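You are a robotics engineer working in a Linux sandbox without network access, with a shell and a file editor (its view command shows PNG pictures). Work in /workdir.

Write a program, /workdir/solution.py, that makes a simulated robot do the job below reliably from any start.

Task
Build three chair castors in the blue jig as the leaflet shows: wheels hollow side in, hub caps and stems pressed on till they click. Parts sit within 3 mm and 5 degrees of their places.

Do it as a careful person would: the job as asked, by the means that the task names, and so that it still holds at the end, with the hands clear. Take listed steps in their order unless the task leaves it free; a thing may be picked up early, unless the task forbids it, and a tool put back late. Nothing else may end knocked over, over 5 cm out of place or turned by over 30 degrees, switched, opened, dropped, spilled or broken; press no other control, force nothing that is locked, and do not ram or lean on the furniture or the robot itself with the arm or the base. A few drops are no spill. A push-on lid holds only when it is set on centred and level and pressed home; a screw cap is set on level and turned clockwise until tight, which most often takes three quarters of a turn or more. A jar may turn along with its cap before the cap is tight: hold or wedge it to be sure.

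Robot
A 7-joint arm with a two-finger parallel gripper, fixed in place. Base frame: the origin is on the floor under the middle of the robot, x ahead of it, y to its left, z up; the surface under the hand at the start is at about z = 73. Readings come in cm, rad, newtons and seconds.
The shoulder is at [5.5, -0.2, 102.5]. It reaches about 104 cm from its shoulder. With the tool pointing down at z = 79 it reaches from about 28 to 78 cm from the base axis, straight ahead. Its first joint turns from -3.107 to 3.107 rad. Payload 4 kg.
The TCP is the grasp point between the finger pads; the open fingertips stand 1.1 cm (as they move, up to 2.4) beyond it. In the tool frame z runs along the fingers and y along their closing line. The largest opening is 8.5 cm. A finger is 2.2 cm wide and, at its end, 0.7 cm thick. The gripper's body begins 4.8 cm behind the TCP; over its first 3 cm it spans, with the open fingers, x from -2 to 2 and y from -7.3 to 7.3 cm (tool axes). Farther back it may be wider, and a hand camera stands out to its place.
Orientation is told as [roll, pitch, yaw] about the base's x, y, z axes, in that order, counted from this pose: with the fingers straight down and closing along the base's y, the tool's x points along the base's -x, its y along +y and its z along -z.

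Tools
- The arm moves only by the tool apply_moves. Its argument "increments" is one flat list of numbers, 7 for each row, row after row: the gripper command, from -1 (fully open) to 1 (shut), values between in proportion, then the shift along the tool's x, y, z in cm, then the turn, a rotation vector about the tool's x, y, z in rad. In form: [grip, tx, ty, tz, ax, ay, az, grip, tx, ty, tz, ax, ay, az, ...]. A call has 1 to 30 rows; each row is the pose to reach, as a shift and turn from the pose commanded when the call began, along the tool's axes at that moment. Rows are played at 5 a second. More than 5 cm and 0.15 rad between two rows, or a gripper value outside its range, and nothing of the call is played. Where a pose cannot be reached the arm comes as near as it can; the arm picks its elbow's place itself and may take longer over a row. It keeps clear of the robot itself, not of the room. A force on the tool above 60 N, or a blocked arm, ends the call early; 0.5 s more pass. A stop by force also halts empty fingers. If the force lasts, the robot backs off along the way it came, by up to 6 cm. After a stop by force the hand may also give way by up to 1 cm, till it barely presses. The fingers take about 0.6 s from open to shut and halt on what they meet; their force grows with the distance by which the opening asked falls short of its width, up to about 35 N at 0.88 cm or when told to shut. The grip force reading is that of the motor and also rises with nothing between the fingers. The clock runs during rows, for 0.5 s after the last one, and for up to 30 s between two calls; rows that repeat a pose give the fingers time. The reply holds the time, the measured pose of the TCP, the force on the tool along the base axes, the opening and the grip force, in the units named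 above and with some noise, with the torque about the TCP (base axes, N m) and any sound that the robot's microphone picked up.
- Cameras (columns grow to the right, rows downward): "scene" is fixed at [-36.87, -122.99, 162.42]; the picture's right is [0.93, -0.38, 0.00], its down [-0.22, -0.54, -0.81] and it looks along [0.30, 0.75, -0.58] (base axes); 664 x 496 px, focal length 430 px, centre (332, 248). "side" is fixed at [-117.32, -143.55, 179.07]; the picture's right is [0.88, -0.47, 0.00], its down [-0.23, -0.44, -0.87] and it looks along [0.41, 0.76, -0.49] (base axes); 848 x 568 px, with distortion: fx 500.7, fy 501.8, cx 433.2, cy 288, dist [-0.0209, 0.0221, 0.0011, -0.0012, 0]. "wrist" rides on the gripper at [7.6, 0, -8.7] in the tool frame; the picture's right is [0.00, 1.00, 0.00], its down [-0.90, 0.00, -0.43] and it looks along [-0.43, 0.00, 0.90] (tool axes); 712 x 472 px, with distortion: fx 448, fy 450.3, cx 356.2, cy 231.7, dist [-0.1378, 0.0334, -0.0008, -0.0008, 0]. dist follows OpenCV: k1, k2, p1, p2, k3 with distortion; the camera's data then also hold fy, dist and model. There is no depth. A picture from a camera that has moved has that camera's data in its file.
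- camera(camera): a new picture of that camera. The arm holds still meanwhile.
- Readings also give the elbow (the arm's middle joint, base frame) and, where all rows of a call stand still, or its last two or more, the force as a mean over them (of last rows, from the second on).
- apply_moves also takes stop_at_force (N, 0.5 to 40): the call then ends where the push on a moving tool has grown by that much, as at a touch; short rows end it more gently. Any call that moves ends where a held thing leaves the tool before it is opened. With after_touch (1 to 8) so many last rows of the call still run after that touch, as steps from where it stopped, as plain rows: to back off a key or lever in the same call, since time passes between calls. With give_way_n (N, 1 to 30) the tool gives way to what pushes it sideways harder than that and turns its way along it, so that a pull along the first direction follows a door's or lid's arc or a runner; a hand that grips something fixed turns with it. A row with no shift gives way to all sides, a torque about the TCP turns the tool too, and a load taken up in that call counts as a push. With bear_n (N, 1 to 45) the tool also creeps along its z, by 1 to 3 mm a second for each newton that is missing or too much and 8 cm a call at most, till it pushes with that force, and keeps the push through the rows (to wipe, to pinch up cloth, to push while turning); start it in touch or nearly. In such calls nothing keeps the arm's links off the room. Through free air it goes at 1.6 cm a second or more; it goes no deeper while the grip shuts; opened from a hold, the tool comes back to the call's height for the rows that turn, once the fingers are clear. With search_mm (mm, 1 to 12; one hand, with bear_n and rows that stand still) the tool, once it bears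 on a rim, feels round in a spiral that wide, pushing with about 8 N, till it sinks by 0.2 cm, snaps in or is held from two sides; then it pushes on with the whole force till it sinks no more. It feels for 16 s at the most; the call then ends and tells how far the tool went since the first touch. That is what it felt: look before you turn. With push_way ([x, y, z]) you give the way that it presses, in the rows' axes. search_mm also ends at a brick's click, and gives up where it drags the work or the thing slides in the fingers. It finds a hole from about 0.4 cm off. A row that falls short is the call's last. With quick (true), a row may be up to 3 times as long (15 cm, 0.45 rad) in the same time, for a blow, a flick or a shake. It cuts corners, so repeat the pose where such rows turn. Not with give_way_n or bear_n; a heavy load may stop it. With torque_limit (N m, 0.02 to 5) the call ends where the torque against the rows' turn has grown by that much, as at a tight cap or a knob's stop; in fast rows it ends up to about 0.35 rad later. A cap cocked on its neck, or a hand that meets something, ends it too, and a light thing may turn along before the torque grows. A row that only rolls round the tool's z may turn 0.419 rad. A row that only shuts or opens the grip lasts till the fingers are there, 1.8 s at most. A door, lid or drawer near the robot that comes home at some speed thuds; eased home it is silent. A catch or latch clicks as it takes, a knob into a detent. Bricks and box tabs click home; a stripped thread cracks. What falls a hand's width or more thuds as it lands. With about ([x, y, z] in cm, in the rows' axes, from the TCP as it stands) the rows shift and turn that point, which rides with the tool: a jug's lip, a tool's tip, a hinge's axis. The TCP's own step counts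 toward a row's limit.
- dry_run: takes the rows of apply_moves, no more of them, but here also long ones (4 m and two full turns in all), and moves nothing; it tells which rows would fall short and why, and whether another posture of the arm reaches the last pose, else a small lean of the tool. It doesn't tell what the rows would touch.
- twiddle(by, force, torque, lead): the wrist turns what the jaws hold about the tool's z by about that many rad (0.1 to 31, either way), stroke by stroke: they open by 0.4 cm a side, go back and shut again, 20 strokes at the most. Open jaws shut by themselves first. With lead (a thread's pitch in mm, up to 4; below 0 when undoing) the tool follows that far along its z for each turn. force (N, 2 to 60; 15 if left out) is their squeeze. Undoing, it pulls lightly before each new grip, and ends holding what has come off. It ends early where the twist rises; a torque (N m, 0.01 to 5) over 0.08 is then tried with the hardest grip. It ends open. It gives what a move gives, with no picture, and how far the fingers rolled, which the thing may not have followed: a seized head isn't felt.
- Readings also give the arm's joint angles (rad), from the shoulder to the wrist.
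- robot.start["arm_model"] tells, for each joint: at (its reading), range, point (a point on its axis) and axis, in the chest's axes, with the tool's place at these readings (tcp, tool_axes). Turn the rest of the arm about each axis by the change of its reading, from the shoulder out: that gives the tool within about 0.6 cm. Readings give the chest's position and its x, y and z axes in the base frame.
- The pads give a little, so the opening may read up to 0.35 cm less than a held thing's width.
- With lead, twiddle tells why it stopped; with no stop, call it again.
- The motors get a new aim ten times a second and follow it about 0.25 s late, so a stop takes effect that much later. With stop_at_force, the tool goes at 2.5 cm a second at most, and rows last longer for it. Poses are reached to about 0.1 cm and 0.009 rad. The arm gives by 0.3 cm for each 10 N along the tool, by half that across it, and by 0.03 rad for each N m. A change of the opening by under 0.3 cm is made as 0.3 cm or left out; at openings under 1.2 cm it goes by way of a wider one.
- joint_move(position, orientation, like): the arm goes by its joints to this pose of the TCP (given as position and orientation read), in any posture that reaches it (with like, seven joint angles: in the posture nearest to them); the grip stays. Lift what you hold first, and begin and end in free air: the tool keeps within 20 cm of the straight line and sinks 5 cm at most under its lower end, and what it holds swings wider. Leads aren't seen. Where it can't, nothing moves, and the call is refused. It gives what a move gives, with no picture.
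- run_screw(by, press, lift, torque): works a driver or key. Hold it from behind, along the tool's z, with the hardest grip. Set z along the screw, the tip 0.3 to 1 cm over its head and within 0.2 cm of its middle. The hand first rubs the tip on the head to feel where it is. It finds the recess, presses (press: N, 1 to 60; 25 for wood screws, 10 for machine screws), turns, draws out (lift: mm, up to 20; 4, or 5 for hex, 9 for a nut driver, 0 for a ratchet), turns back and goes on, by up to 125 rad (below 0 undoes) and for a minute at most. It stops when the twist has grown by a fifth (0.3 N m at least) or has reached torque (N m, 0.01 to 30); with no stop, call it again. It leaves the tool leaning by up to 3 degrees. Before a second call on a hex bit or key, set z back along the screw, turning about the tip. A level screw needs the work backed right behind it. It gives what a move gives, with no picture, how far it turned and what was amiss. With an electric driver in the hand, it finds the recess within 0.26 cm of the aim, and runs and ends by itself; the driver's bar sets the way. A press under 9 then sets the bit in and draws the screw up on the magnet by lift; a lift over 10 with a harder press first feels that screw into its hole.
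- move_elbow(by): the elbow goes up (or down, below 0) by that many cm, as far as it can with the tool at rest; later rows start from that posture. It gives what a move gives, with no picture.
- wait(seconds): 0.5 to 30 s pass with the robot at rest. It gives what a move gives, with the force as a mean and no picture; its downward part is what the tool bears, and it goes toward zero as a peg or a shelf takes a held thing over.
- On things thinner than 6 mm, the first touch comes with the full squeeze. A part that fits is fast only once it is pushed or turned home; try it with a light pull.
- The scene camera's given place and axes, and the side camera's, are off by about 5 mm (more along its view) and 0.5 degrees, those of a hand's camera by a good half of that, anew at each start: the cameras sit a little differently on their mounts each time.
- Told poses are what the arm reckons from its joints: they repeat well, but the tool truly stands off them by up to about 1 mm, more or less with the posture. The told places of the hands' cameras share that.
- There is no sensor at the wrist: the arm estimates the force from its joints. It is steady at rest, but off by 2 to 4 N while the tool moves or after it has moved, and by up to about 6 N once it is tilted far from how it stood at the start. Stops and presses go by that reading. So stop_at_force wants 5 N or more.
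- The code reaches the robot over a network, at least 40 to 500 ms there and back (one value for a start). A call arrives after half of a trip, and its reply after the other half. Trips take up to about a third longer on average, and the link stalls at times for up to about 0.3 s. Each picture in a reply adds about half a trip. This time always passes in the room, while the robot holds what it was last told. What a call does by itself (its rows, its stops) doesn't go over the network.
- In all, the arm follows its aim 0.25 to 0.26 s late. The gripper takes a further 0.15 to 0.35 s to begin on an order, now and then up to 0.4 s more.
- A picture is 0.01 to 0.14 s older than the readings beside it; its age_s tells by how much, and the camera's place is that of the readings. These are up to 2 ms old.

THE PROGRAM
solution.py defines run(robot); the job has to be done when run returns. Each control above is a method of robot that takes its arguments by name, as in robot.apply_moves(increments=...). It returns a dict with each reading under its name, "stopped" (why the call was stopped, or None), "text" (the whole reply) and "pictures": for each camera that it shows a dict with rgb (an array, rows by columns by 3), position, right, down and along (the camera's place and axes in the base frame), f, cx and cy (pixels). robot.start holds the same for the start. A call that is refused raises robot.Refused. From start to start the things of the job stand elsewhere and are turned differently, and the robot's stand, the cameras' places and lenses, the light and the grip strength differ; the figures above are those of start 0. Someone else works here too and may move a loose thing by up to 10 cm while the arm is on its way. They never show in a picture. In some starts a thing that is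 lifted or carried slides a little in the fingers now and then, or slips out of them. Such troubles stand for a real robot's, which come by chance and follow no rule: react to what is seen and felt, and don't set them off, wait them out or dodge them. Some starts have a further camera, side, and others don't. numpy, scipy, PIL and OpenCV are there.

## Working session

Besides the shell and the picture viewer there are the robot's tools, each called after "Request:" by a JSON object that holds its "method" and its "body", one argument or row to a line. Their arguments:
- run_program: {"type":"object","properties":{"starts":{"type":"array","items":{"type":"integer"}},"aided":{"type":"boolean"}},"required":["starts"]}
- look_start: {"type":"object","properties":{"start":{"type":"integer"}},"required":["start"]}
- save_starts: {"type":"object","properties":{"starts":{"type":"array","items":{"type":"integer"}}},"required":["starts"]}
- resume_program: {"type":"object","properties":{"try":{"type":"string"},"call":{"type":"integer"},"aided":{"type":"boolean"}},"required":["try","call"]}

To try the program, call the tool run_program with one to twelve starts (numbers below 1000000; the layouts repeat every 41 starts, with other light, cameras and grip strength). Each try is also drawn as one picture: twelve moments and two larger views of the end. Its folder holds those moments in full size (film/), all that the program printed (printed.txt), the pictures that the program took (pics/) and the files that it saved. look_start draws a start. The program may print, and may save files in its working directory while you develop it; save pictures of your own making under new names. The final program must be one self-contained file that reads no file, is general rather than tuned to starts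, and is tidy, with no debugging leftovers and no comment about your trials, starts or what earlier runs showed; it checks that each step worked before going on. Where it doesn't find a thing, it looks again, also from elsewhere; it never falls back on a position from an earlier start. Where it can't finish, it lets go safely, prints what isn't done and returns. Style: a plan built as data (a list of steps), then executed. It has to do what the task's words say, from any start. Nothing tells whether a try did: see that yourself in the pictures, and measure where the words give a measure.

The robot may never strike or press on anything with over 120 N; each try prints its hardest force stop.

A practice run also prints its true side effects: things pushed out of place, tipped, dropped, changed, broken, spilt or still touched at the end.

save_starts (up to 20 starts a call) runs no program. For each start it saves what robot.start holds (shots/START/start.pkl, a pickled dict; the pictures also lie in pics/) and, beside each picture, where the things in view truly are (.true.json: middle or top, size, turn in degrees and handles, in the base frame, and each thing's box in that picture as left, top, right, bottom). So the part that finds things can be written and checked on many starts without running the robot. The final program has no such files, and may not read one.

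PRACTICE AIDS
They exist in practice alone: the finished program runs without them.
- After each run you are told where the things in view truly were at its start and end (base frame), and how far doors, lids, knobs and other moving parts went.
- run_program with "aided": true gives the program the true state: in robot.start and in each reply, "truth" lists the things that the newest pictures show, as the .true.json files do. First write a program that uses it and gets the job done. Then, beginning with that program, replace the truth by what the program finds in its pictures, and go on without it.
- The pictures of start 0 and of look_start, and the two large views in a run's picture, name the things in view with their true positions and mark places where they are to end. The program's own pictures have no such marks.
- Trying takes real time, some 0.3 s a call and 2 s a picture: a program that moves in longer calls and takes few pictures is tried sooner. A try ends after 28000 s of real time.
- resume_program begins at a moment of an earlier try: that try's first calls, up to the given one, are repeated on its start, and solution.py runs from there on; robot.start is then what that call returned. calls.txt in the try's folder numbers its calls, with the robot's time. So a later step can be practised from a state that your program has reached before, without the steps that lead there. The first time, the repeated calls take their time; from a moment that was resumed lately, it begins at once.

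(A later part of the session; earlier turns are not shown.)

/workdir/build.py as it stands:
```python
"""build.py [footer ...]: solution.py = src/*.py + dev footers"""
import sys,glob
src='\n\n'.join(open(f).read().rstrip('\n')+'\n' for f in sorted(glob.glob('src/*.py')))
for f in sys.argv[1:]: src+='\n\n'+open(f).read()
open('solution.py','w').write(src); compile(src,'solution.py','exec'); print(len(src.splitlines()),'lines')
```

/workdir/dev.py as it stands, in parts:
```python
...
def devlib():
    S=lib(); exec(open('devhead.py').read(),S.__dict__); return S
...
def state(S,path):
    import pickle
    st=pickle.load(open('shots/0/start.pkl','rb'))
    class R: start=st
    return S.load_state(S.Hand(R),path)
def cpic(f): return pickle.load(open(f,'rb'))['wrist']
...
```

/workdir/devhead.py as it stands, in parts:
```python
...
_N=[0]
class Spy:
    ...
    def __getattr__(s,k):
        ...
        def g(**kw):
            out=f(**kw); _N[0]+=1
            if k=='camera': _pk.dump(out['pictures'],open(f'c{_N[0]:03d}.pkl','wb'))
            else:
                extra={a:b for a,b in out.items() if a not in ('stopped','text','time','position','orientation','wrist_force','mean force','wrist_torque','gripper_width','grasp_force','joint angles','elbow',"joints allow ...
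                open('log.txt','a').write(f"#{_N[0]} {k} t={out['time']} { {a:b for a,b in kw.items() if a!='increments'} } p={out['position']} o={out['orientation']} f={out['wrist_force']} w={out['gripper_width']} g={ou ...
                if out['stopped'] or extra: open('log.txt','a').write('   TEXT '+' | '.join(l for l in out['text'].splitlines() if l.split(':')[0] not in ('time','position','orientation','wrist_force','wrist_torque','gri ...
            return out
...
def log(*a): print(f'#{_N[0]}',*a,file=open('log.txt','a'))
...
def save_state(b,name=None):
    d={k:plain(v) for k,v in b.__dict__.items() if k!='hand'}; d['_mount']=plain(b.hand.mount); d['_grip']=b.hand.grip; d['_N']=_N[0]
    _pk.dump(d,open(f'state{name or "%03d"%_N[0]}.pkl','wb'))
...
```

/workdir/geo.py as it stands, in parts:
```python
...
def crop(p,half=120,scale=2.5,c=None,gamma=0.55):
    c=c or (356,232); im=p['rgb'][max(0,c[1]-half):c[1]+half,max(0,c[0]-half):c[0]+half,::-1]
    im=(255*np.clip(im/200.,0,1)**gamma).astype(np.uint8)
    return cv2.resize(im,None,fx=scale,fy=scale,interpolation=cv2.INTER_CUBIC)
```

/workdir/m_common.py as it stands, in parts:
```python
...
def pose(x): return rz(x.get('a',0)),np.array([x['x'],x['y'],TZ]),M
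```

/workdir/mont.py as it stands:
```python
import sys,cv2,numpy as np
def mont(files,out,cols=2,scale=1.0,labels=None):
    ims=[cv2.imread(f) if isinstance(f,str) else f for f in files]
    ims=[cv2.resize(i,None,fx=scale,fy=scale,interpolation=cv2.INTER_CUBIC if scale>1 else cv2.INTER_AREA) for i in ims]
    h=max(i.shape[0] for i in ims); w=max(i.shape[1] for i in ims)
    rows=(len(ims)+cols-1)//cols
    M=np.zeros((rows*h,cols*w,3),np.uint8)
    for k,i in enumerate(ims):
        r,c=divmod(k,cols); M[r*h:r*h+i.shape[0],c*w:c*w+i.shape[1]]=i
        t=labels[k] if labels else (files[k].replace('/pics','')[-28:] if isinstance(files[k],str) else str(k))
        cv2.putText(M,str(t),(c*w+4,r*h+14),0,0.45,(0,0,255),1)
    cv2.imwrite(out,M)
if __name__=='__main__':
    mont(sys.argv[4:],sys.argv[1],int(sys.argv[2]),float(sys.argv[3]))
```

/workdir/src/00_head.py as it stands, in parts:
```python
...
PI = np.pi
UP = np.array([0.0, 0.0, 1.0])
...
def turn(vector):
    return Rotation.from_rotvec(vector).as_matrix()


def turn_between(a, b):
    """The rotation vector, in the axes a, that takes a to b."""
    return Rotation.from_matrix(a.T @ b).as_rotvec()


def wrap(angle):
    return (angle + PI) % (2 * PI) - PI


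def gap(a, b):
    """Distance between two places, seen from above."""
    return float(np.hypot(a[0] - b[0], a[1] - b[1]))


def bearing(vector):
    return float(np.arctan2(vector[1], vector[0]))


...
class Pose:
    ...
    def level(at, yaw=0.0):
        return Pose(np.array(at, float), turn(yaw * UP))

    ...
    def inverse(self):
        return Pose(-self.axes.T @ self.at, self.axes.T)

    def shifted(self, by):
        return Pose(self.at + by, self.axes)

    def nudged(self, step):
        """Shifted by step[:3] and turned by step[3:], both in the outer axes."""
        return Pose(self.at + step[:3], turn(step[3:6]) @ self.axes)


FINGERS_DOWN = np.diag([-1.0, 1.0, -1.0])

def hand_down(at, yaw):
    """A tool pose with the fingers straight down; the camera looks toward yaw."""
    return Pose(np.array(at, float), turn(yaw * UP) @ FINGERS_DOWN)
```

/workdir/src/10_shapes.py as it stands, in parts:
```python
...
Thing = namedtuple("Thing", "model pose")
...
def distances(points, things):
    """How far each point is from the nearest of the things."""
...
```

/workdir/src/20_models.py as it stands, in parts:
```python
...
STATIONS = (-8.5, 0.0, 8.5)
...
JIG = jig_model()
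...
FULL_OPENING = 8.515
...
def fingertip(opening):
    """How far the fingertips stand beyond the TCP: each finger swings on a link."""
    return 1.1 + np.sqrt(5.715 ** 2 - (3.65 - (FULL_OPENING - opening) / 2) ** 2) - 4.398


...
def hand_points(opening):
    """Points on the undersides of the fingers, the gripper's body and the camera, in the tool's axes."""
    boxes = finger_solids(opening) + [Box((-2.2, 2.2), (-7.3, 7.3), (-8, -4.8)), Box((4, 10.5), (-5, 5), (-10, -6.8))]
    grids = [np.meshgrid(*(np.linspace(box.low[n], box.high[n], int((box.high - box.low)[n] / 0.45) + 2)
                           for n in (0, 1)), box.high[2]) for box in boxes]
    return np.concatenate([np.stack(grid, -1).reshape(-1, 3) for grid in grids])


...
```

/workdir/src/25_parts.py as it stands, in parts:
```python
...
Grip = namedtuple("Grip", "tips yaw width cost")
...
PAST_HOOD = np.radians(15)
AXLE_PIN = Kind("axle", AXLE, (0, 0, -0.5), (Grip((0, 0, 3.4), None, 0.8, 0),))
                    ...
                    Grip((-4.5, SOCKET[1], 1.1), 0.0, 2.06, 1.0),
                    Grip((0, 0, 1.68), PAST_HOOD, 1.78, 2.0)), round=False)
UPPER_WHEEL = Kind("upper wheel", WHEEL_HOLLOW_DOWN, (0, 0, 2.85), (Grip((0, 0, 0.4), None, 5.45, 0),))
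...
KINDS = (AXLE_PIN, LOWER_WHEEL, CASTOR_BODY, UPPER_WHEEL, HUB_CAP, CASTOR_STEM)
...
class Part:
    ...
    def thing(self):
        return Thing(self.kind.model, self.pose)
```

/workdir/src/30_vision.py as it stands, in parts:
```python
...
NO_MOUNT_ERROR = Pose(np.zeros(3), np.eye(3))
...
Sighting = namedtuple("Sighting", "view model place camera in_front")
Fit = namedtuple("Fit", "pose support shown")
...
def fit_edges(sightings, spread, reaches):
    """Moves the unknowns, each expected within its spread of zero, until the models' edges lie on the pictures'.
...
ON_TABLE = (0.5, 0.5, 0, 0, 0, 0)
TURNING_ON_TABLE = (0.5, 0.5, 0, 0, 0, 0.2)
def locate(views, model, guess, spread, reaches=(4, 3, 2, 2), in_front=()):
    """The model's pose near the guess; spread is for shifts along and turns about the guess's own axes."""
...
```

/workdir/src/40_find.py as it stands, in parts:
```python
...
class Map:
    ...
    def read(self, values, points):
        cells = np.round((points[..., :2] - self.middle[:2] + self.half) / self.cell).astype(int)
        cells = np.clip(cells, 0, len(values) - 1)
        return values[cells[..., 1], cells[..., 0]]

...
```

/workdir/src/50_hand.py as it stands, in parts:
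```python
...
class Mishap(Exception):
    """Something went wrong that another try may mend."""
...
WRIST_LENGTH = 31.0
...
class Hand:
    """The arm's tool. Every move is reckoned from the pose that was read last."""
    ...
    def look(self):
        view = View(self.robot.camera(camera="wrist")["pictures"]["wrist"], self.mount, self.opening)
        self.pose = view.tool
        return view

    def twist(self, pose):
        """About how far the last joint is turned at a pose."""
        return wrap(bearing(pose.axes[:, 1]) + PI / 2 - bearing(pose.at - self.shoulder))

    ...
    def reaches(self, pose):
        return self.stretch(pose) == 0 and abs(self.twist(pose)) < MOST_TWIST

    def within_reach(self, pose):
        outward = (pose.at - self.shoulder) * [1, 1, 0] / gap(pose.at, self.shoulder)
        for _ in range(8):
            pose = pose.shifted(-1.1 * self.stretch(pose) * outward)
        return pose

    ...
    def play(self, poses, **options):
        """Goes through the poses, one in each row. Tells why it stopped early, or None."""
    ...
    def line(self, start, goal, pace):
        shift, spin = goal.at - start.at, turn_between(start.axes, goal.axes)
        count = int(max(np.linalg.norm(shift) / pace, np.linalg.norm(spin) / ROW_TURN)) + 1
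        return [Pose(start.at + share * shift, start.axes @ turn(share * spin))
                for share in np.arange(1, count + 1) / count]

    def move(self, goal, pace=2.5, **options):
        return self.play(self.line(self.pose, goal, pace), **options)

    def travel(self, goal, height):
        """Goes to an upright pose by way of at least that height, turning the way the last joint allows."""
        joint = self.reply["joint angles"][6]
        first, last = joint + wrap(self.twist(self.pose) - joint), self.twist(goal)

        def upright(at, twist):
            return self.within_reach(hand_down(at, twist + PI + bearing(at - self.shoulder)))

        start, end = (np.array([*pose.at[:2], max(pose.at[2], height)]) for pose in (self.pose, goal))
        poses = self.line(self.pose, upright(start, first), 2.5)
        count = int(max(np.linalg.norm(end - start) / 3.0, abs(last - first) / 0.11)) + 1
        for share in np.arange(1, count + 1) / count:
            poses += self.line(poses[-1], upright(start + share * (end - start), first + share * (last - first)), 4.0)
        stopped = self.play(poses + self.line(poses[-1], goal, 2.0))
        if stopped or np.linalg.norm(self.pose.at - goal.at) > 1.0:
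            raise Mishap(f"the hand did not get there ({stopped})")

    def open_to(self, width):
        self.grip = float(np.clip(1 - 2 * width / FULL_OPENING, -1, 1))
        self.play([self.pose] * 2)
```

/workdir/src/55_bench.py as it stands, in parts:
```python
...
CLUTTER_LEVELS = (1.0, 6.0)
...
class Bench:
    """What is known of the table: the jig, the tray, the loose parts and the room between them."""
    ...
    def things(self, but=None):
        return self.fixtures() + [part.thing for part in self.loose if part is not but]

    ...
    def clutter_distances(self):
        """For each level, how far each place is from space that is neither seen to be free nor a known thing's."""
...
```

Request:
{"method": "run_program", "body": {
  "starts": [0]
}}

```text
start 0: the program crashed; ended at 101 s after 50 calls; force stops 0; side effects: none; picture: runs/008_start0/film.png
truly, at the start (base frame, cm): 
truly, at the end (base frame, cm): 
Traceback (most recent call last):
  File "solution.py", line 1066, in run
    place(b,pick(b,kind),y,hover); save_state(b)
            ~~~~^^^^^^^^
  File "solution.py", line 957, in pick
    tool = part.pose @ grasp.on_part
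           ~~~~~~~~~~^~~~~~~~~~~~~~~
  File "solution.py", line 63, in __matmul__
    return Pose(self(other.at), self.axes @ other.axes)
                     ^^^^^^^^
AttributeError: 'NoneType' object has no attribute 'at'
```

```bash
cd /workdir; d=$(ls -d runs/*_start0 | tail -1); sed -n '15,$p' $d/log.txt | cut -c1-260
```

```text
#25 apply_moves t=61.7 {} p=[31.29, -40.36, 83.7] o=[0.002, 0.0, 2.618] f=[-0.9, -1.0, 1.7] w=1.76 g=0.0  
#26 pick axle 0.05 0.8 above [-0.053  0.011  0.   ] 0.86
#27 apply_moves t=65.0 {'stop_at_force': 8} p=[31.22, -40.48, 78.77] o=[0.0, -0.002, 2.62] f=[-0.5, -1.3, 1.0] w=1.76 g=0.0  
#28 down [ 0.028 -0.013  0.   ] 0.83 [ 0.013 -0.059 -0.036]
#29 apply_moves t=67.2 {} p=[31.22, -40.49, 78.82] o=[0.002, -0.002, 2.62] f=[-0.4, -1.4, 1.1] w=0.8 g=35.2  
#29 shut 0.8 [ 0.    -0.05   5.777]
#31 apply_moves t=72.0 {} p=[43.57, -38.93, 80.73] o=[-0.001, 0.004, -2.88] f=[-0.6, -0.6, 1.6] w=0.8 g=34.4  
#32 held [ 0.052 -0.004 -0.007  0.001 -0.012  0.   ] 0.84 jig [-0.015 -0.006 -0.023] 0.81 0.49
#33 apply_moves t=76.6 {'stop_at_force': 7} p=[43.49, -39.01, 79.53] o=[0.004, -0.002, -2.88] f=[-0.1, -0.3, 1.8] w=0.8 g=34.5 stopped in row 16: the force on the tool changed by as much as was asked; the commanded pose now lies on the row's line, as far along
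   TEXT stopped in row 16: the force on the tool changed by as much as was asked; the commanded pose now lies on the row's line, as far along as the tool got
#33 set stopped in row 16: the force on the tool changed by as much as was asked; the commanded pose now lies on the row's line, as far along as the tool got [-0.056  0.002  0.039] [-0.1, -0.3, 1.8]
#35 apply_moves t=78.7 {} p=[43.49, -39.01, 79.53] o=[0.004, -0.002, -2.88] f=[0.1, -0.5, 1.3] w=1.76 g=0.0  
#36 apply_moves t=79.9 {} p=[43.41, -39.0, 83.66] o=[0.005, -0.002, -2.881] f=[-1.5, -1.1, -0.5] w=1.76 g=0.1  
#37 after [-0.039 -0.025 -0.032] [-0.     0.001 -0.   ] 0.86
#38 apply_moves t=83.2 {} p=[31.52, -20.79, 83.67] o=[0.002, -0.005, -3.135] f=[-0.6, -1.6, 2.5] w=1.76 g=0.0  
#39 pick axle 0.07 0.8 above [-0.004  0.034  0.   ] 0.81
#40 apply_moves t=86.5 {'stop_at_force': 8} p=[31.58, -20.67, 78.79] o=[0.002, 0.002, 3.14] f=[-1.5, -0.8, 1.4] w=1.76 g=0.1  
#41 down [0.01  0.011 0.   ] 0.87 [-0.009  0.021 -0.029]
#42 apply_moves t=88.8 {} p=[31.58, -20.69, 78.83] o=[0.003, 0.002, 3.14] f=[-1.4, -0.8, 1.4] w=0.8 g=35.3  
#42 shut 0.8 [ 0.004 -0.003  5.785]
#44 apply_moves t=92.9 {} p=[43.46, -30.46, 80.66] o=[-0.009, 0.002, -2.88] f=[-1.7, -1.4, 2.1] w=0.8 g=34.7  
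#45 held [ 0.04  -0.009  0.002 -0.    -0.011  0.   ] 0.87 jig [-0.062  0.002 -0.005] 0.84 0.68
#46 apply_moves t=97.5 {'stop_at_force': 7} p=[43.51, -30.48, 79.55] o=[0.003, 0.004, -2.878] f=[-1.3, 0.3, 1.6] w=0.8 g=34.9 stopped in row 16: the force on the tool changed by as much as was asked; the commanded pose now lies on the row's line, as far along 
   TEXT stopped in row 16: the force on the tool changed by as much as was asked; the commanded pose now lies on the row's line, as far along as the tool got
#46 set stopped in row 16: the force on the tool changed by as much as was asked; the commanded pose now lies on the row's line, as far along as the tool got [0.039 0.017 0.023] [-1.3, 0.3, 1.6]
#48 apply_moves t=99.5 {} p=[43.52, -30.48, 79.55] o=[0.003, 0.004, -2.88] f=[-1.1, 0.0, 1.1] w=1.76 g=0.0  
#49 apply_moves t=100.9 {} p=[43.46, -30.45, 83.65] o=[0.007, 0.004, -2.878] f=[-0.6, -0.3, 0.2] w=1.76 g=0.0  
#50 after [ 0.091 -0.044 -0.009] [ 0.01  -0.023  0.   ] 0.8
```

```bash
cd /workdir; python - <<'E'
from dev import *
S=devlib()
for d in sorted(glob.glob('runs/007_start*')):
    b=state(S,sorted(glob.glob(f'{d}/state*.pkl'))[0]); sh=b.hand.shoulder
    L=sorted(b.loose,key=lambda p:-S.gap(p.pose.at,sh))
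    print(d[9:],[(p.kind.name[:3],round(S.gap(p.pose.at,sh),1),round(S.gap(p.pose.at,(0,0)),1)) for p in L[:3]+L[-2:]])
E
python mont.py v/a.png 3 0.8 runs/008_start0/pics/0{26,28,32,34,37,50}_wrist.png 2>&1 | tail -1; ls runs/008_start0/pics | grep png | tail -14
```

```text
start0 [('axl', 76.5, 81.2), ('bod', 61.1, 65.2), ('hub', 59.7, 64.8), ('low', 26.5, 32.1), ('upp', 26.2, 32.2)]
start1 [('hub', 74.8, 77.9), ('bod', 69.5, 71.4), ('low', 68.4, 73.4), ('low', 41.5, 46.3), ('axl', 39.0, 42.1)]
start11 [('hub', 69.5, 75.0), ('bod', 66.4, 71.0), ('axl', 65.8, 68.8), ('low', 33.8, 39.3), ('upp', 30.3, 36.2)]
start12 [('bod', 77.2, 79.1), ('bod', 76.0, 79.4), ('upp', 74.1, 79.1), ('upp', 48.2, 53.2), ('low', 46.8, 50.9)]
start14 [('axl', 74.1, 76.0), ('bod', 69.7, 71.3), ('bod', 64.8, 67.2), ('low', 37.4, 41.6), ('axl', 36.3, 39.4)]
start16 [('axl', 75.3, 80.1), ('bod', 73.1, 78.1), ('bod', 72.8, 78.6), ('low', 39.6, 45.6), ('upp', 38.8, 44.7)]
start18 [('hub', 67.5, 72.2), ('hub', 66.2, 68.8), ('hub', 64.6, 69.0), ('low', 29.3, 35.0), ('upp', 22.9, 28.9)]
start2 [('bod', 76.3, 78.5), ('axl', 75.7, 78.5), ('hub', 72.9, 71.9), ('low', 43.4, 46.6), ('upp', 42.0, 46.3)]
start3 [('hub', 67.6, 70.6), ('axl', 64.5, 69.2), ('bod', 60.1, 64.1), ('hub', 30.5, 36.1), ('upp', 25.9, 31.9)]
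start5 [('hub', 76.8, 76.9), ('axl', 76.2, 79.6), ('bod', 75.0, 77.6), ('low', 43.7, 46.9), ('upp', 41.3, 45.9)]
start7 [('axl', 76.6, 82.0), ('bod', 70.6, 75.6), ('bod', 68.7, 74.5), ('upp', 40.5, 46.4), ('low', 39.5, 45.5)]
start9 [('bod', 63.3, 64.3), ('axl', 60.2, 64.3), ('low', 59.9, 64.8), ('hub', 33.0, 36.8), ('low', 29.6, 34.5)]

030_wrist.png
032_wrist.png
035_wrist.png
037_wrist.png
040_wrist.png
042_wrist.png
045_wrist.png
049_wrist.png
051_wrist.png
054_wrist.png
056_wrist.png
059_wrist.png
061_wrist.png
065_wrist.png
```

```bash
cd /workdir; cat >> dev.py <<'E'
def sheet(d,nums,cols=3,scale=0.75,crop=None,out='v/a.png',gamma=.65):
    ims=[]
    for n in nums:
        im=cpic(f'runs/{d}/c{n:03d}.pkl')['rgb']; im=(255*np.clip(im[...,::-1]/230.,0,1)**gamma).astype(np.uint8)
        ims.append(im if crop is None else im[crop[1]:crop[3],crop[0]:crop[2]])
    mont.mont(ims,out,cols,scale,labels=list(nums))
E
python -c "
from dev import *
sheet('008_start0',[26,28,32,34,37,50],scale=.7)"
```

```text
(no output)
```

View /workdir/v/a.png

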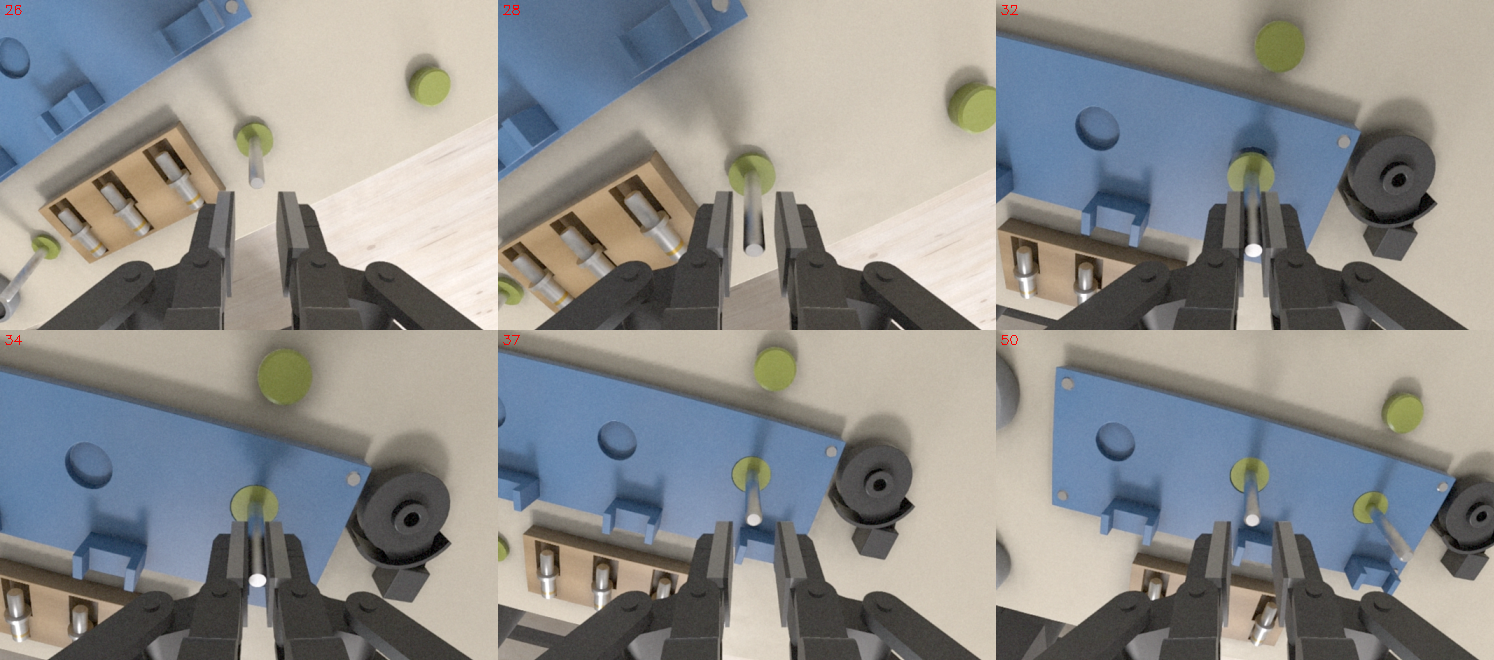

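```bash
cd /workdir; python - <<'E'
p='src/00_head.py'; s=open(p).read()
s=s[:s.index('def hand_down')]+'''def hand_down(at, yaw, lean=(0, 0, 0)):
    """A tool pose with the fingers down, then turned about its own axes by lean; the camera looks toward yaw."""
    return Pose(np.array(at, float), turn(yaw * UP) @ FINGERS_DOWN @ turn(lean))


def heading(tool):
    """The yaw of a tool pose, told by its closing line."""
    return wrap(bearing(tool.axes[:, 1]) - PI / 2)
'''
open(p,'w').write(s)
p='src/50_hand.py'; s=open(p).read()
s=s.replace("wrap(bearing(pose.axes[:, 1]) + PI / 2 - bearing(pose.at - self.shoulder))","wrap(heading(pose) + PI - bearing(pose((0, 0, -WRIST_LENGTH)) - self.shoulder))")
a=s.index('    def travel'); b=s.index('    def open_to')
s=s[:a]+'''    def travel(self, goal, height):
        """Goes to a pose by way of at least that height, turning the way that the last joint allows."""
        def course(pose, twist):
            lean = turn_between(hand_down(pose.at, heading(pose)).axes, pose.axes)
            facing = twist + wrap(heading(pose) - bearing(pose.at - self.shoulder) - twist - PI) + PI
            return np.array([*pose.at[:2], max(pose.at[2], height), facing, *lean])

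        def pose_on(course):
            return self.within_reach(hand_down(course[:3], course[3] + bearing(course[:3] - self.shoulder), course[4:]))

        first, last = course(self.pose, self.reply["joint angles"][6]), course(goal, self.twist(goal))
        poses = self.line(self.pose, pose_on(first), 2.5)
        count = int(max(np.linalg.norm((last - first)[:3]) / 3.0, np.linalg.norm((last - first)[3:]) / 0.11)) + 1
        for share in np.arange(1, count + 1) / count:
            poses += self.line(poses[-1], pose_on(first + share * (last - first)), 4.0)
        stopped = self.play(poses + self.line(poses[-1], goal, 2.0))
        if stopped or np.linalg.norm(self.pose.at - goal.at) > 1.0:
            raise Mishap(f"the hand did not get there ({stopped})")

'''+s[b:]
open(p,'w').write(s)
p='src/25_parts.py'; s=open(p).read()
s=s.replace("Grip((0, 0, 1.68), PAST_HOOD, 1.78, 2.0)","Grip((0, 0, 1.68), None, 1.78, 2.0)")
open(p,'w').write(s)
E
cat > src/60_pick.py <<'E'
# ----------------------------------------------------------------- picking

CARRY_HEIGHT = 8.0
FINGER_PLAY = 0.5
LEANS = np.radians([0, 8, -8, 16, -16, 24, -24])

Grasp = namedtuple("Grasp", "cost grip on_part")


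def tool_on(grip, yaw, lean):
    """The tool's pose in the part's axes."""
    tips = hand_down(np.array(grip.tips) + 0.65 * abs(np.sin(lean)) * UP, yaw, (0, lean, 0))
    return Pose(tips((0, 0, -fingertip(grip.width))), tips.axes)


def lifted(bench, tool, opening, below=0.0):
    tips = tool((0, 0, fingertip(opening)))
    return tool.shifted((bench.table + CARRY_HEIGHT + below - tips[2]) * UP)


def crowding(bench, tool, own_points, near, clutter):
    points = tool(own_points)
    high = points[:, 2] - bench.table > CLUTTER_LEVELS[1] - 1
    unknown = np.where(high, *(bench.area.read(layer, points) for layer in clutter[::-1])).min()
    known = distances(points[points[:, 2] < bench.table + 8], near).min(initial=np.inf)
    return 8 * max(0, 0.8 - known) ** 2 + 20 * max(0, 0.15 - known) + 0.3 * max(0, 1.0 - unknown)


def best_grasp(bench, part, clutter):
    """The way to take a part that leaves the hand most room."""
    hand = bench.hand
    near = [thing for thing in bench.things(but=part) if gap(thing.pose.at, part.pose.at) < 28]
    best = Grasp(np.inf, None, None)
    for grip in part.kind.grips:
        own_points = hand_points(grip.width + 2 * FINGER_PLAY)
        for lean in LEANS:
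            for yaw in np.arange(-PI, PI, PI / 12) if grip.yaw is None else (grip.yaw, grip.yaw + PI):
                tool = part.pose @ tool_on(grip, yaw, lean)
                cost = grip.cost + 3 * abs(lean) + 0.1 * abs(hand.twist(tool))
                if cost < best.cost and hand.reaches(tool) and hand.reaches(lifted(bench, tool, grip.width, grip.tips[2])):
                    cost += crowding(bench, tool, own_points, near, clutter)
                    best = min(best, Grasp(cost, grip, tool_on(grip, yaw, lean)), key=lambda grasp: grasp.cost)
    return best


def pick(bench, kind):
    hand = bench.hand
    clutter = bench.clutter_distances()
    part, grasp = min(((part, best_grasp(bench, part, clutter)) for part in bench.loose if part.kind is kind),
                      key=lambda option: option[1].cost)
    tool = part.pose @ grasp.on_part
    above = lifted(bench, tool, grasp.grip.width)
    hand.grip = 1 - 2 * (grasp.grip.width + 2 * FINGER_PLAY) / FULL_OPENING
    hand.travel(above, above.at[2])
    view = hand.look()
    spread = ON_TABLE if kind.round else TURNING_ON_TABLE
    fit = locate([view], kind.model, part.pose, spread, in_front=bench.things(but=part))
    log("pick", kind.name, round(grasp.cost, 2), grasp.grip.width, round(np.degrees(PI - tool.lean)), "above", fit.pose.at - part.pose.at, round(fit.support, 2))
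    part.pose = fit.pose
    tool = part.pose @ grasp.on_part
    hand.play(hand.line(hand.pose, above.shifted((tool.at - above.at) * [1, 1, 0] - UP), 2.0)
              + hand.line(above.shifted((tool.at - above.at) * [1, 1, 0] - UP), tool, 0.5), stop_at_force=8)
    view = hand.look()
    fit = locate([view], kind.model, part.pose, spread, in_front=bench.things(but=part))
    log("down", fit.pose.at - part.pose.at, round(fit.support, 2), hand.pose.at - tool.at)
    part.pose = fit.pose
    held = hand.pose.inverse() @ part.pose
    hand.open_to(0)
    log("shut", hand.opening, held.at)
    bench.loose.remove(part)
    held = held.shifted([0, grasp.on_part.inverse().at[1] - held.at[1], 0])
    return Part(kind, held)


def locate_held(view, held, spread):
    middle = Pose(held.pose.at * [1, 1, 0] + [0, 0, 1.5], np.eye(3))
    def place(x):
        return view.tool @ middle @ NO_MOUNT_ERROR.nudged(x) @ middle.inverse() @ held.pose
    x, support, shown = fit_edges([Sighting(view, held.kind.model, place, lambda x: view.camera, view.fingers)], spread, (6, 4, 3, 2, 2))
    return x, Fit(view.tool.inverse() @ place(x), support, shown)


def bring(bench, held, station, hover):
    hand, kind = bench.hand, held.kind
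    seat = bench.jig @ Pose.level(np.array(kind.seat) + [0, station, 0])
    tool = seat @ held.pose.inverse()
    if kind.round:
        options = [seat @ Pose.level((0, 0, 0), bench.jig.yaw + PAST_HOOD + side - heading(tool)) @ held.pose.inverse() for side in (PI, 0)]
        tool = next(tool for tool in options if hand.reaches(tool.shifted(8 * UP)))
    height = tool.at[2] + bench.table + CARRY_HEIGHT - seat.at[2]
    hand.travel(tool.shifted(hover), height)
    view = hand.look()
    x, fit = locate_held(view, held, (0.15, 0.1, 0.15, 0.01, 0.02, 0.0 if kind.round else 0.05))
    jig = locate([view], JIG, bench.jig, (0.1, 0.1, 0.05, 0, 0, 0.003),
                 in_front=[Thing(kind.model, view.tool @ fit.pose), *(part.thing for part in bench.built)])
    log("held", x, round(fit.support, 2), "jig", jig.pose.at - bench.jig.at, round(jig.support, 2), round(jig.shown, 2))
    seat = jig.pose @ Pose.level(np.array(kind.seat) + [0, station, 0])
    if not kind.round:
        tool = Pose(tool.at, turn(wrap(seat.yaw - (tool @ fit.pose).yaw) * UP) @ tool.axes)
    return seat, tool.shifted(seat.at - (tool @ fit.pose).at)


def after(bench, kind, seat, station):
    hand = bench.hand
    hand.open_to(hand.opening + 1.0)
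    hand.move(lifted(bench, hand.pose, hand.opening))
    view = hand.look()
    fit = locate([view], kind.model, seat, (0.2, 0.2, 0.2, 0.03, 0.03, 0 if kind.round else 0.05), in_front=[Thing(JIG, bench.jig)])
    log("after", (seat.inverse() @ fit.pose).at, turn_between(seat.axes, fit.pose.axes), round(fit.support, 2))
    bench.built.append(Part(kind, bench.jig @ Pose.level(np.array(kind.seat) + [0, station, 0])))


def place(bench, held, station):
    hand, kind = bench.hand, held.kind
    hover = 1.2 if kind is AXLE_PIN else 6.2 - kind.seat[2]
    seat, tool = bring(bench, held, station, hover * UP)
    first = tool.shifted((hover - 0.4) * UP)
    stopped = hand.play([first] + hand.line(first, tool.shifted((hover - 1.2) * UP), 0.15)
                        + hand.line(tool.shifted((hover - 1.2) * UP), tool.shifted(min(0.4, hover - 1.2) * UP), 0.5)
                        + hand.line(tool.shifted(min(0.4, hover - 1.2) * UP), tool.shifted(-0.5 * UP), 0.12), stop_at_force=7)
    log("set", bool(stopped), hand.pose.at - tool.at, hand.reply["wrist_force"])
    view = hand.look()
    after(bench, kind, seat, station)
E
cat > e3.py <<'E'
def run(robot):
    h=Hand(Spy(robot)); b=Bench(h); save_state(b)
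    r=robot.dry_run(increments=[-1,0,0,1,0,0,0,-1,-60,0,0,0,0,0]); print({k:v for k,v in r.items()})
    for kind in KINDS[:4]:
        for y in STATIONS:
            place(b,pick(b,kind),y); save_state(b)
E
sed -i 's/r=robot.dry_run/r=h.robot.dry_run/' e3.py
python - <<'E'
p='/workdir/devhead.py'; s=open(p).read()
s=s.replace("""            else:
                extra""","""            elif k=='dry_run': _N[0]-=1
            else:
                extra""")
s=s.replace("{out['stopped'] or ''} {extra","{(out['stopped'] or '')[:45]} {extra").replace("if out['stopped'] or extra: open","if (out['stopped'] and 'by as much as was asked' not in out['stopped']) or extra: open")
open(p,'w').write(s)
E
python build.py devhead.py e3.py
```

```text
1096 lines
```

Request:
{"method": "run_program", "body": {
  "starts": [0,7]
}}

```text
start 0: the program ran to its end; ended at 365 s after 178 calls; force stops 0; side effects: none; picture: runs/009_start0/film.png
truly, at the start (base frame, cm): 
truly, at the end (base frame, cm): axle pin middle [43.5, -22.0, 76.7], turned -161.0 degrees; castor wheel middle [43.5, -22.0, 75.1], turned -48.0 degrees; castor wheel middle [43.6, -21.9, 78.6], turned -51.0 degrees; castor body middle [42.1, -30.9, 76.6], turned -90.0 degrees; axle pin middle [43.5, -39.0, 76.7], turned 20.0 degrees; castor wheel middle [43.5, -30.5, 75.1], turned 115.0 degrees; castor wheel middle [43.5, -30.5, 78.0], turned -33.0 degrees; castor body middle [42.1, -39.3, 76.6], turned -90.0 degrees; axle pin middle [43.5, -30.5, 76.7], turned -57.0 degrees; castor wheel middle [43.5, -39.0, 75.1], turned -53.0 degrees; castor wheel middle [43.5, -39.0, 78.0], turned -105.0 degrees; castor body middle [42.1, -22.3, 77.2], turned -89.0 degrees; hub cap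 middle [29.1, -51.9, 73.5], turned -147.0 degrees; castor stem middle [31.7, -26.1, 74.6], turned -90.0 degrees; hub cap middle [49.9, -38.6, 73.5], turned -176.0 degrees; castor stem middle [31.7, -30.4, 74.6], turned -90.0 degrees
{'stopped': None, 'text': 'every row is in reach', 'every row is in reach': '', 'pictures': {}}

start 7: the program ran to its end; ended at 307 s after 177 calls; force stops 0; side effects: none; picture: runs/009_start7/film.png
truly, at the start (base frame, cm): 
truly, at the end (base frame, cm): axle pin middle [58.8, -12.0, 76.8], turned -60.0 degrees; castor wheel middle [58.6, -12.0, 75.2], turned 33.0 degrees; castor wheel middle [58.3, -12.0, 80.0], turned -56.0 degrees; castor body middle [57.3, -12.3, 77.1], turned -91.0 degrees; axle pin middle [58.5, -20.5, 76.7], turned 38.0 degrees; castor wheel middle [58.5, -29.0, 75.1], turned 172.0 degrees; castor wheel middle [58.4, -20.4, 78.0], turned -112.0 degrees; castor body middle [57.0, -20.8, 76.6], turned -89.0 degrees; axle pin middle [58.5, -29.0, 76.7], turned 27.0 degrees; castor wheel middle [58.5, -20.4, 75.1], turned 45.0 degrees; castor wheel middle [58.5, -29.0, 78.0], turned 55.0 degrees; castor body middle [57.1, -29.3, 76.6], turned -90.0 degrees; hub cap middle [46.6, -11.2, 73.5], turned 150.0 degrees; castor stem middle [46.7, -16.1, 74.6], turned -90.0 degrees; hub cap middle [52.0, -35.6, 73.5], turned -104.0 degrees; castor stem middle [46.7, -20.4, 74.6], turned -90.0 degrees
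{'stopped': None, 'text': 'every row is in reach', 'every row is in reach': '', 'pictures': {}}
```

```bash
cd /workdir; for s in 0 7; do d=$(ls -d runs/*_start$s | tail -1); echo $d; grep -v apply_moves $d/log.txt | cut -c1-200; done
```

```text
runs/009_start0
#26 pick axle 0.02 0.8 0 above [-0.047  0.01   0.   ] 0.9
#28 down [ 0.045 -0.005  0.   ] 0.79 [0.085 0.003 0.006]
#29 shut 0.8 [-0.023  0.028  5.819]
#31 held [ 0.024  0.002 -0.006  0.001 -0.007  0.   ] 0.85 jig [-0.049 -0.017 -0.012] 0.83 0.48
   TEXT stopped in row 12: the force on the tool changed by as much as was asked; the commanded pose now lies on the row's line, as far along as the tool got
#32 set True [ 0.029  0.088 -0.   ] [-1.3, -0.3, 1.8]
#36 after [-0.006  0.028  0.081] [-0.008  0.018 -0.   ] 0.86
#38 pick axle 0.07 0.8 0 above [-0.006  0.062  0.   ] 0.78
#40 down [ 0.023 -0.024  0.   ] 0.84 [ 0.041  0.002 -0.023]
#41 shut 0.8 [-0.026  0.009  5.791]
#43 held [ 0.002 -0.018  0.021 -0.004 -0.006  0.   ] 0.84 jig [-0.045 -0.009 -0.013] 0.85 0.67
   TEXT stopped in row 12: the force on the tool changed by as much as was asked; the commanded pose now lies on the row's line, as far along as the tool got
#44 set True [ 0.006  0.056 -0.008] [-2.1, 0.8, 1.3]
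#48 after [-0.004 -0.019 -0.05 ] [-0.004  0.008  0.   ] 0.88
#51 pick axle 2.0 0.8 16 above [ 0.05  -0.053  0.   ] 0.77
#53 down [ 0.051 -0.02   0.   ] 0.71 [-0.042  0.042 -0.008]
#54 shut 0.8 [ 0.867 -0.059  5.877]
#57 held [ 0.078 -0.021 -0.078 -0.002  0.004  0.   ] 0.78 jig [-0.058 -0.016 -0.017] 0.83 0.55
   TEXT stopped in row 12: the force on the tool changed by as much as was asked; the commanded pose now lies on the row's line, as far along as the tool got
#58 set True [0.088 0.038 0.027] [-0.9, 0.3, 2.6]
#62 after [ 0.034 -0.027  0.001] [-0.     0.001 -0.   ] 0.9
#64 pick lower wheel 0.0 5.45 0 above [ 0.013 -0.066  0.   ] 0.7
#66 down [-0.022  0.002  0.   ] 0.64 [-0.086  0.065  0.002]
#67 shut 5.44 [0.082 0.035 2.313]
#69 held [-0.074 -0.009  0.062 -0.     0.006  0.   ] 0.72 jig [-0.035 -0.001 -0.024] 0.9 0.52
   TEXT stopped in row 3: the force on the tool changed by as much as was asked; the commanded pose now lies on the row's line, as far along as the tool got
#71 set True [-0.028 -0.002 -0.051] [-1.0, -0.5, 1.8]
#75 after [ 0.101 -0.025  0.068] [ 0.004 -0.021  0.   ] 0.76
#78 pick lower wheel 0.22 5.45 0 above [ 0.024 -0.015  0.   ] 0.71
#80 down [0.022 0.056 0.   ] 0.55 [-0.059 -0.011  0.056]
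#81 shut 5.4 [-0.113 -0.018  2.366]
#84 held [-0.004 -0.009  0.042 -0.001  0.007  0.   ] 0.72 jig [-0.036 -0.028 -0.046] 0.92 0.56
   TEXT stopped in row 3: the force on the tool changed by as much as was asked; the commanded pose now lies on the row's line, as far along as the tool got
#86 set True [ 0.015  0.034 -0.022] [0.0, -0.7, 1.7]
#90 after [0.12  0.009 0.066] [-0.004  0.001 -0.   ] 0.7
#92 pick lower wheel 0.52 5.45 0 above [0.044 0.048 0.   ] 0.72
#94 down [-0.026  0.006  0.   ] 0.64 [-0.053  0.041  0.007]
#95 shut 5.48 [0.04  0.015 2.317]
#97 held [-0.083 -0.004  0.066 -0.002  0.006  0.   ] 0.74 jig [-0.01   0.015  0.005] 0.9 0.31
   TEXT stopped in row 3: the force on the tool changed by as much as was asked; the commanded pose now lies on the row's line, as far along as the tool got
#99 set True [-0.043  0.03  -0.068] [-0.3, -0.8, 1.6]
#103 after [0.073 0.018 0.014] [ 0.006 -0.023  0.   ] 0.8
#106 pick body 0.17 4.76 0 above [0.021 0.044 0.   ] 0.85
#108 down [0.021 0.01  0.   ] 0.72 [ 0.069 -0.004  0.043]
#109 shut 4.6 [0.019 0.061 2.858]
#111 held [0.053 0.002 0.009 0.003 0.001 0.015] 0.78 jig [0.025 0.016 0.011] 0.83 0.54
   TEXT stopped in row 22: the force on the tool changed by as much as was asked; the commanded pose now lies on the row's line, as far along as the tool got
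#112 set True [-0.034 -0.006  0.032] [-1.3, -1.7, 2.4]
#116 after [ 0.023 -0.032  0.069] [ 0.001 -0.003 -0.005] 0.75
#119 pick body 0.46 4.76 8 above [-0.033  0.021  0.   ] 0.65
#121 down [-0.006 -0.019  0.   ] 0.65 [-0.036 -0.041  0.006]
#122 shut 4.64 [-0.077 -0.039  2.908]
#124 held [ 0.086 -0.02  -0.064 -0.003 -0.021  0.001] 0.74 jig [-0.027 -0.004 -0.011] 0.95 0.5
   TEXT stopped in row 19: the force on the tool changed by as much as was asked; the commanded pose now lies on the row's line, as far along as the tool got
#125 set True [0.02  0.014 0.122] [-1.4, -0.3, 3.0]
#129 after [ 0.16  -0.038  0.188] [-0.007 -0.024 -0.004] 0.72
#131 pick body 1.1 2.06 0 above [-0.05   0.016  0.   ] 0.72
#133 down [-0.014 -0.005  0.   ] 0.57 [ 0.002 -0.026  0.059]
#134 shut 2.12 [ 4.488 -1.95   3.541]
#136 held [ 0.109 -0.033 -0.056 -0.008 -0.026  0.006] 0.78 jig [-0.009 -0.033 -0.006] 0.91 0.33
   TEXT stopped in row 15: the force on the tool changed by as much as was asked; the commanded pose now lies on the row's line, as far along as the tool got
#137 set True [0.02  0.071 0.963] [-0.3, -0.8, 2.2]
#141 after [0.049 0.122 0.21 ] [ 0.036 -0.006  0.003] 0.48
#143 pick upper wheel 0.21 5.45 0 above [-0.052  0.061  0.   ] 0.76
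#145 down [ 0.032 -0.004  0.   ] 0.65 [ 0.058 -0.054 -0.048]
#146 shut 5.48 [ 0.013 -0.068  2.362]
#148 held [-0.059 -0.01   0.097  0.003  0.001  0.   ] 0.73 jig [-0.029 -0.001 -0.032] 0.87 0.4
   TEXT stopped in row 19: the force on the tool changed by as much as was asked; the commanded pose now lies on the row's line, as far along as the tool got
#149 set True [-0.045  0.061  0.043] [-1.1, -1.7, 1.1]
#153 after [0.045 0.035 0.141] [ 0.005 -0.     0.   ] 0.8
#155 pick upper wheel 0.5 5.45 8 above [0.029 0.059 0.   ] 0.67
#157 down [-0.025 -0.048  0.   ] 0.59 [-0.044 -0.013 -0.052]
#158 shut 5.36 [-0.014  0.008  2.449]
#160 held [ 0.002  0.007 -0.009  0.003  0.015  0.   ] 0.7 jig [ 0.001 -0.002 -0.029] 0.9 0.4
   TEXT stopped in row 18: the force on the tool changed by as much as was asked; the commanded pose now lies on the row's line, as far along as the tool got
#161 set True [-0.04   0.006  0.121] [0.5, -1.7, 2.7]
#165 after [ 0.038 -0.014  0.171] [ 0.015 -0.01   0.   ] 0.81
#167 pick upper wheel 0.74 5.45 0 above [-0.017  0.044  0.   ] 0.81
#169 down [0.038 0.01  0.   ] 0.55 [ 0.025  0.006 -0.021]
#170 shut 5.48 [ 0.011 -0.009  2.389]
#172 held [-0.073 -0.004  0.068 -0.003  0.006  0.   ] 0.79 jig [-0.009 -0.012  0.002] 0.96 0.27
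   TEXT stopped in row 13: the force on the tool changed by as much as was asked; the commanded pose now lies on the row's line, as far along as the tool got
#173 set True [0.067 0.001 0.652] [-1.2, -0.9, 2.1]
#177 after [0.093 0.055 0.666] [-0.023  0.033  0.   ] 0.8
runs/009_start7
#26 pick axle 0.23 0.8 0 above [-0.024 -0.024  0.   ] 0.86
#28 down [-0.018  0.005  0.   ] 0.8 [-0.061 -0.035 -0.034]
#29 shut 0.8 [ 0.047 -0.029  5.779]
#31 held [ 0.027  0.007 -0.032  0.003 -0.006  0.   ] 0.85 jig [-0.042 -0.013  0.005] 0.86 0.47
   TEXT stopped in row 13: the force on the tool changed by as much as was asked; the commanded pose now lies on the row's line, as far along as the tool got
#32 set True [-0.01  -0.002  0.061] [-0.9, -0.2, -0.5]
#36 after [-0.044 -0.022 -0.013] [-0.003  0.007 -0.   ] 0.85
#38 pick axle 1.47 0.8 0 above [-0.002 -0.025  0.   ] 0.83
#40 down [-0.019  0.003  0.   ] 0.75 [-0.013  0.034 -0.047]
#41 shut 0.8 [-0.027  0.008  5.766]
#43 held [ 0.036  0.044  0.057  0.011 -0.004  0.   ] 0.83 jig [-0.022 -0.022  0.018] 0.83 0.69
   TEXT stopped in row 13: the force on the tool changed by as much as was asked; the commanded pose now lies on the row's line, as far along as the tool got
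#44 set True [0.039 0.032 0.083] [-0.5, -0.3, -0.9]
#48 after [-0.018  0.003 -0.053] [-0.004  0.005  0.   ] 0.78
#50 pick axle 1.99 0.8 16 above [ 0.007 -0.053  0.   ] 0.7
#52 down [ 0.037 -0.028  0.   ] 0.74 [ 0.004  0.011 -0.067]
#53 shut 0.8 [0.933 0.035 5.801]
#56 held [ 0.012  0.011 -0.015 -0.001  0.005  0.   ] 0.91 jig [-0.062 -0.038  0.02 ] 0.89 0.57
   TEXT stopped in row 13: the force on the tool changed by as much as was asked; the commanded pose now lies on the row's line, as far along as the tool got
#57 set True [0.044 0.01  0.047] [1.2, -0.6, 0.1]
#61 after [-0.049 -0.009 -0.046] [ 0.001 -0.003  0.   ] 0.79
#63 pick lower wheel 0.07 5.45 0 above [ 0.025 -0.002  0.   ] 0.74
#65 down [-0.059  0.031  0.   ] 0.58 [-0.019 -0.016 -0.022]
#66 shut 5.48 [-0.051  0.001  2.288]
#68 held [-0.009 -0.006  0.029 -0.001 -0.009  0.   ] 0.67 jig [-0.039 -0.022  0.015] 0.82 0.52
   TEXT stopped in row 3: the force on the tool changed by as much as was asked; the commanded pose now lies on the row's line, as far along as the tool got
#70 set True [ 0.012  0.088 -0.009] [-0.3, -0.2, 0.4]
#74 after [0.087 0.026 0.067] [-0.007 -0.004  0.   ] 0.66
#77 pick lower wheel 0.27 5.45 0 above [0.006 0.009 0.   ] 0.67
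#79 down [ 0.054 -0.004  0.   ] 0.6 [-0.043  0.019 -0.042]
#80 shut 5.48 [-0.075 -0.073  2.268]
#83 held [ 0.021 -0.011  0.003 -0.003 -0.009  0.   ] 0.67 jig [-0.035  0.003 -0.019] 0.85 0.56
   TEXT stopped in row 3: the force on the tool changed by as much as was asked; the commanded pose now lies on the row's line, as far along as the tool got
#85 set True [0.064 0.011 0.031] [0.2, 0.1, -0.3]
#89 after [0.022 0.046 0.092] [-0.003 -0.001 -0.   ] 0.64
#91 pick lower wheel 0.6 5.45 0 above [-0.015 -0.003  0.   ] 0.74
#93 down [-0.046 -0.028  0.   ] 0.61 [-0.058 -0.022 -0.039]
#94 shut 5.31 [0.014 0.005 2.271]
#96 held [ 0.066 -0.    -0.06  -0.001  0.002  0.   ] 0.66 jig [-0.042 -0.01  -0.004] 0.81 0.34
   TEXT stopped in row 3: the force on the tool changed by as much as was asked; the commanded pose now lies on the row's line, as far along as the tool got
#98 set True [ 0.004 -0.014  0.106] [0.8, -0.6, 0.0]
#102 after [-0.005 -0.048  0.099] [-0.005 -0.004 -0.   ] 0.63
#105 pick body 0.26 4.76 0 above [-0.025 -0.07   0.   ] 0.78
#107 down [0.024 0.017 0.   ] 0.73 [ 0.029  0.049 -0.007]
#108 shut 4.64 [ 0.019 -0.036  2.808]
#110 held [ 0.013 -0.002  0.021 -0.002 -0.001 -0.001] 0.74 jig [0.004 0.004 0.046] 0.73 0.58
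   TEXT stopped in row 22: the force on the tool changed by as much as was asked; the commanded pose now lies on the row's line, as far along as the tool got
#111 set True [ 0.039 -0.008  0.027] [-0.1, -0.7, 0.3]
#115 after [ 0.055 -0.012 -0.027] [ 0.004 -0.007  0.002] 0.73
#117 pick body 0.27 4.76 0 above [-0.033 -0.032  0.   ] 0.76
#119 down [0.031 0.002 0.   ] 0.67 [-0.051  0.002  0.002]
#120 shut 4.64 [-0.077 -0.018  2.817]
#122 held [ 0.022 -0.001  0.027 -0.002 -0.001  0.002] 0.7 jig [0.016 0.008 0.034] 0.8 0.7
   TEXT stopped in row 22: the force on the tool changed by as much as was asked; the commanded pose now lies on the row's line, as far along as the tool got
#123 set True [ 0.019 -0.06   0.045] [0.0, -0.6, -0.1]
#127 after [-0.042 -0.08   0.111] [-0.002  0.009  0.002] 0.72
#129 pick body 0.27 4.76 0 above [-0.026 -0.02   0.   ] 0.76
#131 down [0.022 0.011 0.   ] 0.71 [-0.035 -0.01  -0.059]
#132 shut 4.64 [-0.064  0.004  2.756]
#134 held [ 0.02  -0.     0.017  0.    -0.     0.005] 0.74 jig [ 0.018 -0.015 -0.007] 0.72 0.46
   TEXT stopped in row 19: the force on the tool changed by as much as was asked; the commanded pose now lies on the row's line, as far along as the tool got
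#135 set True [0.2   0.022 0.448] [3.0, -1.2, 0.5]
#139 after [ 0.083 -0.03   0.222] [ 0.004 -0.034 -0.016] 0.33
#141 pick upper wheel 0.25 5.45 0 above [-0.037 -0.003  0.   ] 0.74
#143 down [ 0.065 -0.003  0.   ] 0.59 [ 0.047  0.099 -0.018]
#144 shut 5.4 [ 0.075 -0.096  2.392]
#147 held [ 0.027 -0.012  0.024  0.002  0.007  0.   ] 0.68 jig [-0.042 -0.006  0.019] 0.79 0.39
   TEXT stopped in row 19: the force on the tool changed by as much as was asked; the commanded pose now lies on the row's line, as far along as the tool got
#148 set True [ 0.028 -0.02   0.078] [1.3, -0.1, 0.3]
#152 after [ 0.041 -0.043  0.108] [-0.015 -0.002  0.   ] 0.66
#154 pick upper wheel 0.49 5.45 0 above [-0.005  0.009  0.   ] 0.68
#156 down [ 0.025 -0.013  0.   ] 0.5 [-0.025  0.038 -0.055]
#157 shut 5.48 [0.009 0.08  2.355]
#159 held [-0.017 -0.01   0.001 -0.001  0.022  0.   ] 0.66 jig [-0.098  0.017  0.005] 0.74 0.41
   TEXT stopped in row 10: the force on the tool changed by as much as was asked; the commanded pose now lies on the row's line, as far along as the tool got
#160 set True [0.079 0.074 2.193] [-0.2, 0.3, 0.0]
#164 after [0.076 0.011 0.16 ] [ 0.013  0.008 -0.   ] 0.65
#166 pick upper wheel 0.79 5.45 0 above [-0.089 -0.035  0.   ] 0.66
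#168 down [0.003 0.014 0.   ] 0.53 [-0.014  0.024 -0.007]
#169 shut 5.4 [0.02  0.001 2.403]
#171 held [ 0.031 -0.009 -0.056  0.001  0.02   0.   ] 0.66 jig [-0.036 -0.026 -0.001] 0.89 0.28
   TEXT stopped in row 9: the force on the tool changed by as much as was asked; the commanded pose now lies on the row's line, as far along as the tool got
#172 set True [0.108 0.07  2.318] [-0.7, -1.0, 1.5]
#176 after [-0.021  0.005 -0.112] [ 0.002  0.01  -0.   ] 0.26
```

```bash
cd /workdir; python -c "
from dev import *
sheet('009_start7',[134,136,139,159,161,164],scale=1.2,crop=(150,100,560,400),out='v/a.png')
sheet('009_start0',[136,138,141],scale=1.2,crop=(100,100,510,400),out='v/b.png')
mont.mont(['v/a.png','v/b.png'],'v/c.png',1); im=cv2.imread('v/c.png'); cv2.imwrite('v/c.png',im[:1080])"
cat > e1.py <<'E'
def run(robot):
    h=Hand(Spy(robot)); rng=np.random.default_rng(0)
    for at in ((43.5,-30.5,82.5),(27,-56,82.5)):
        g=hand_down(at,PI+PAST_HOOD); out=(g.at-h.shoulder)*[1,1,0]; out/=np.linalg.norm(out); tan=np.cross(UP,out)
        h.travel(g.shifted(1.5*UP),85)
        for name,way in (('plain',[0.6*UP]),('diag',[1.1*UP+.5*tan+.4*out,.5*UP]),('diagbig',[1.5*UP+1*tan+.8*out,.5*UP])):
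            h.play([g.shifted(w) for w in way]+[g]); h.look(); E=[]
            for k in range(5):
                t=h.pose.shifted(rng.normal(0,.08,3)*[1,1,0]); 
                h.play([t.shifted(w) for w in way for _ in (0,1)]+[t.shifted(.25*UP),t]); h.look(); e=h.pose.at-t.at
                t=h.pose.shifted(-.7*UP); h.move(t,.15); h.look(); e2=h.pose.at-t.at
                E.append([e@out,e@tan,e2@out,e2@tan])
                t=h.pose.shifted(.7*UP); h.play([t.shifted(w) for w in way for _ in (0,1)]+[t.shifted(.25*UP),t]); h.look()
            print(name,np.mean(E,0),np.sqrt(np.mean(np.square(E),0)))
E
python build.py devhead.py e1.py
```

```text
1104 lines
```

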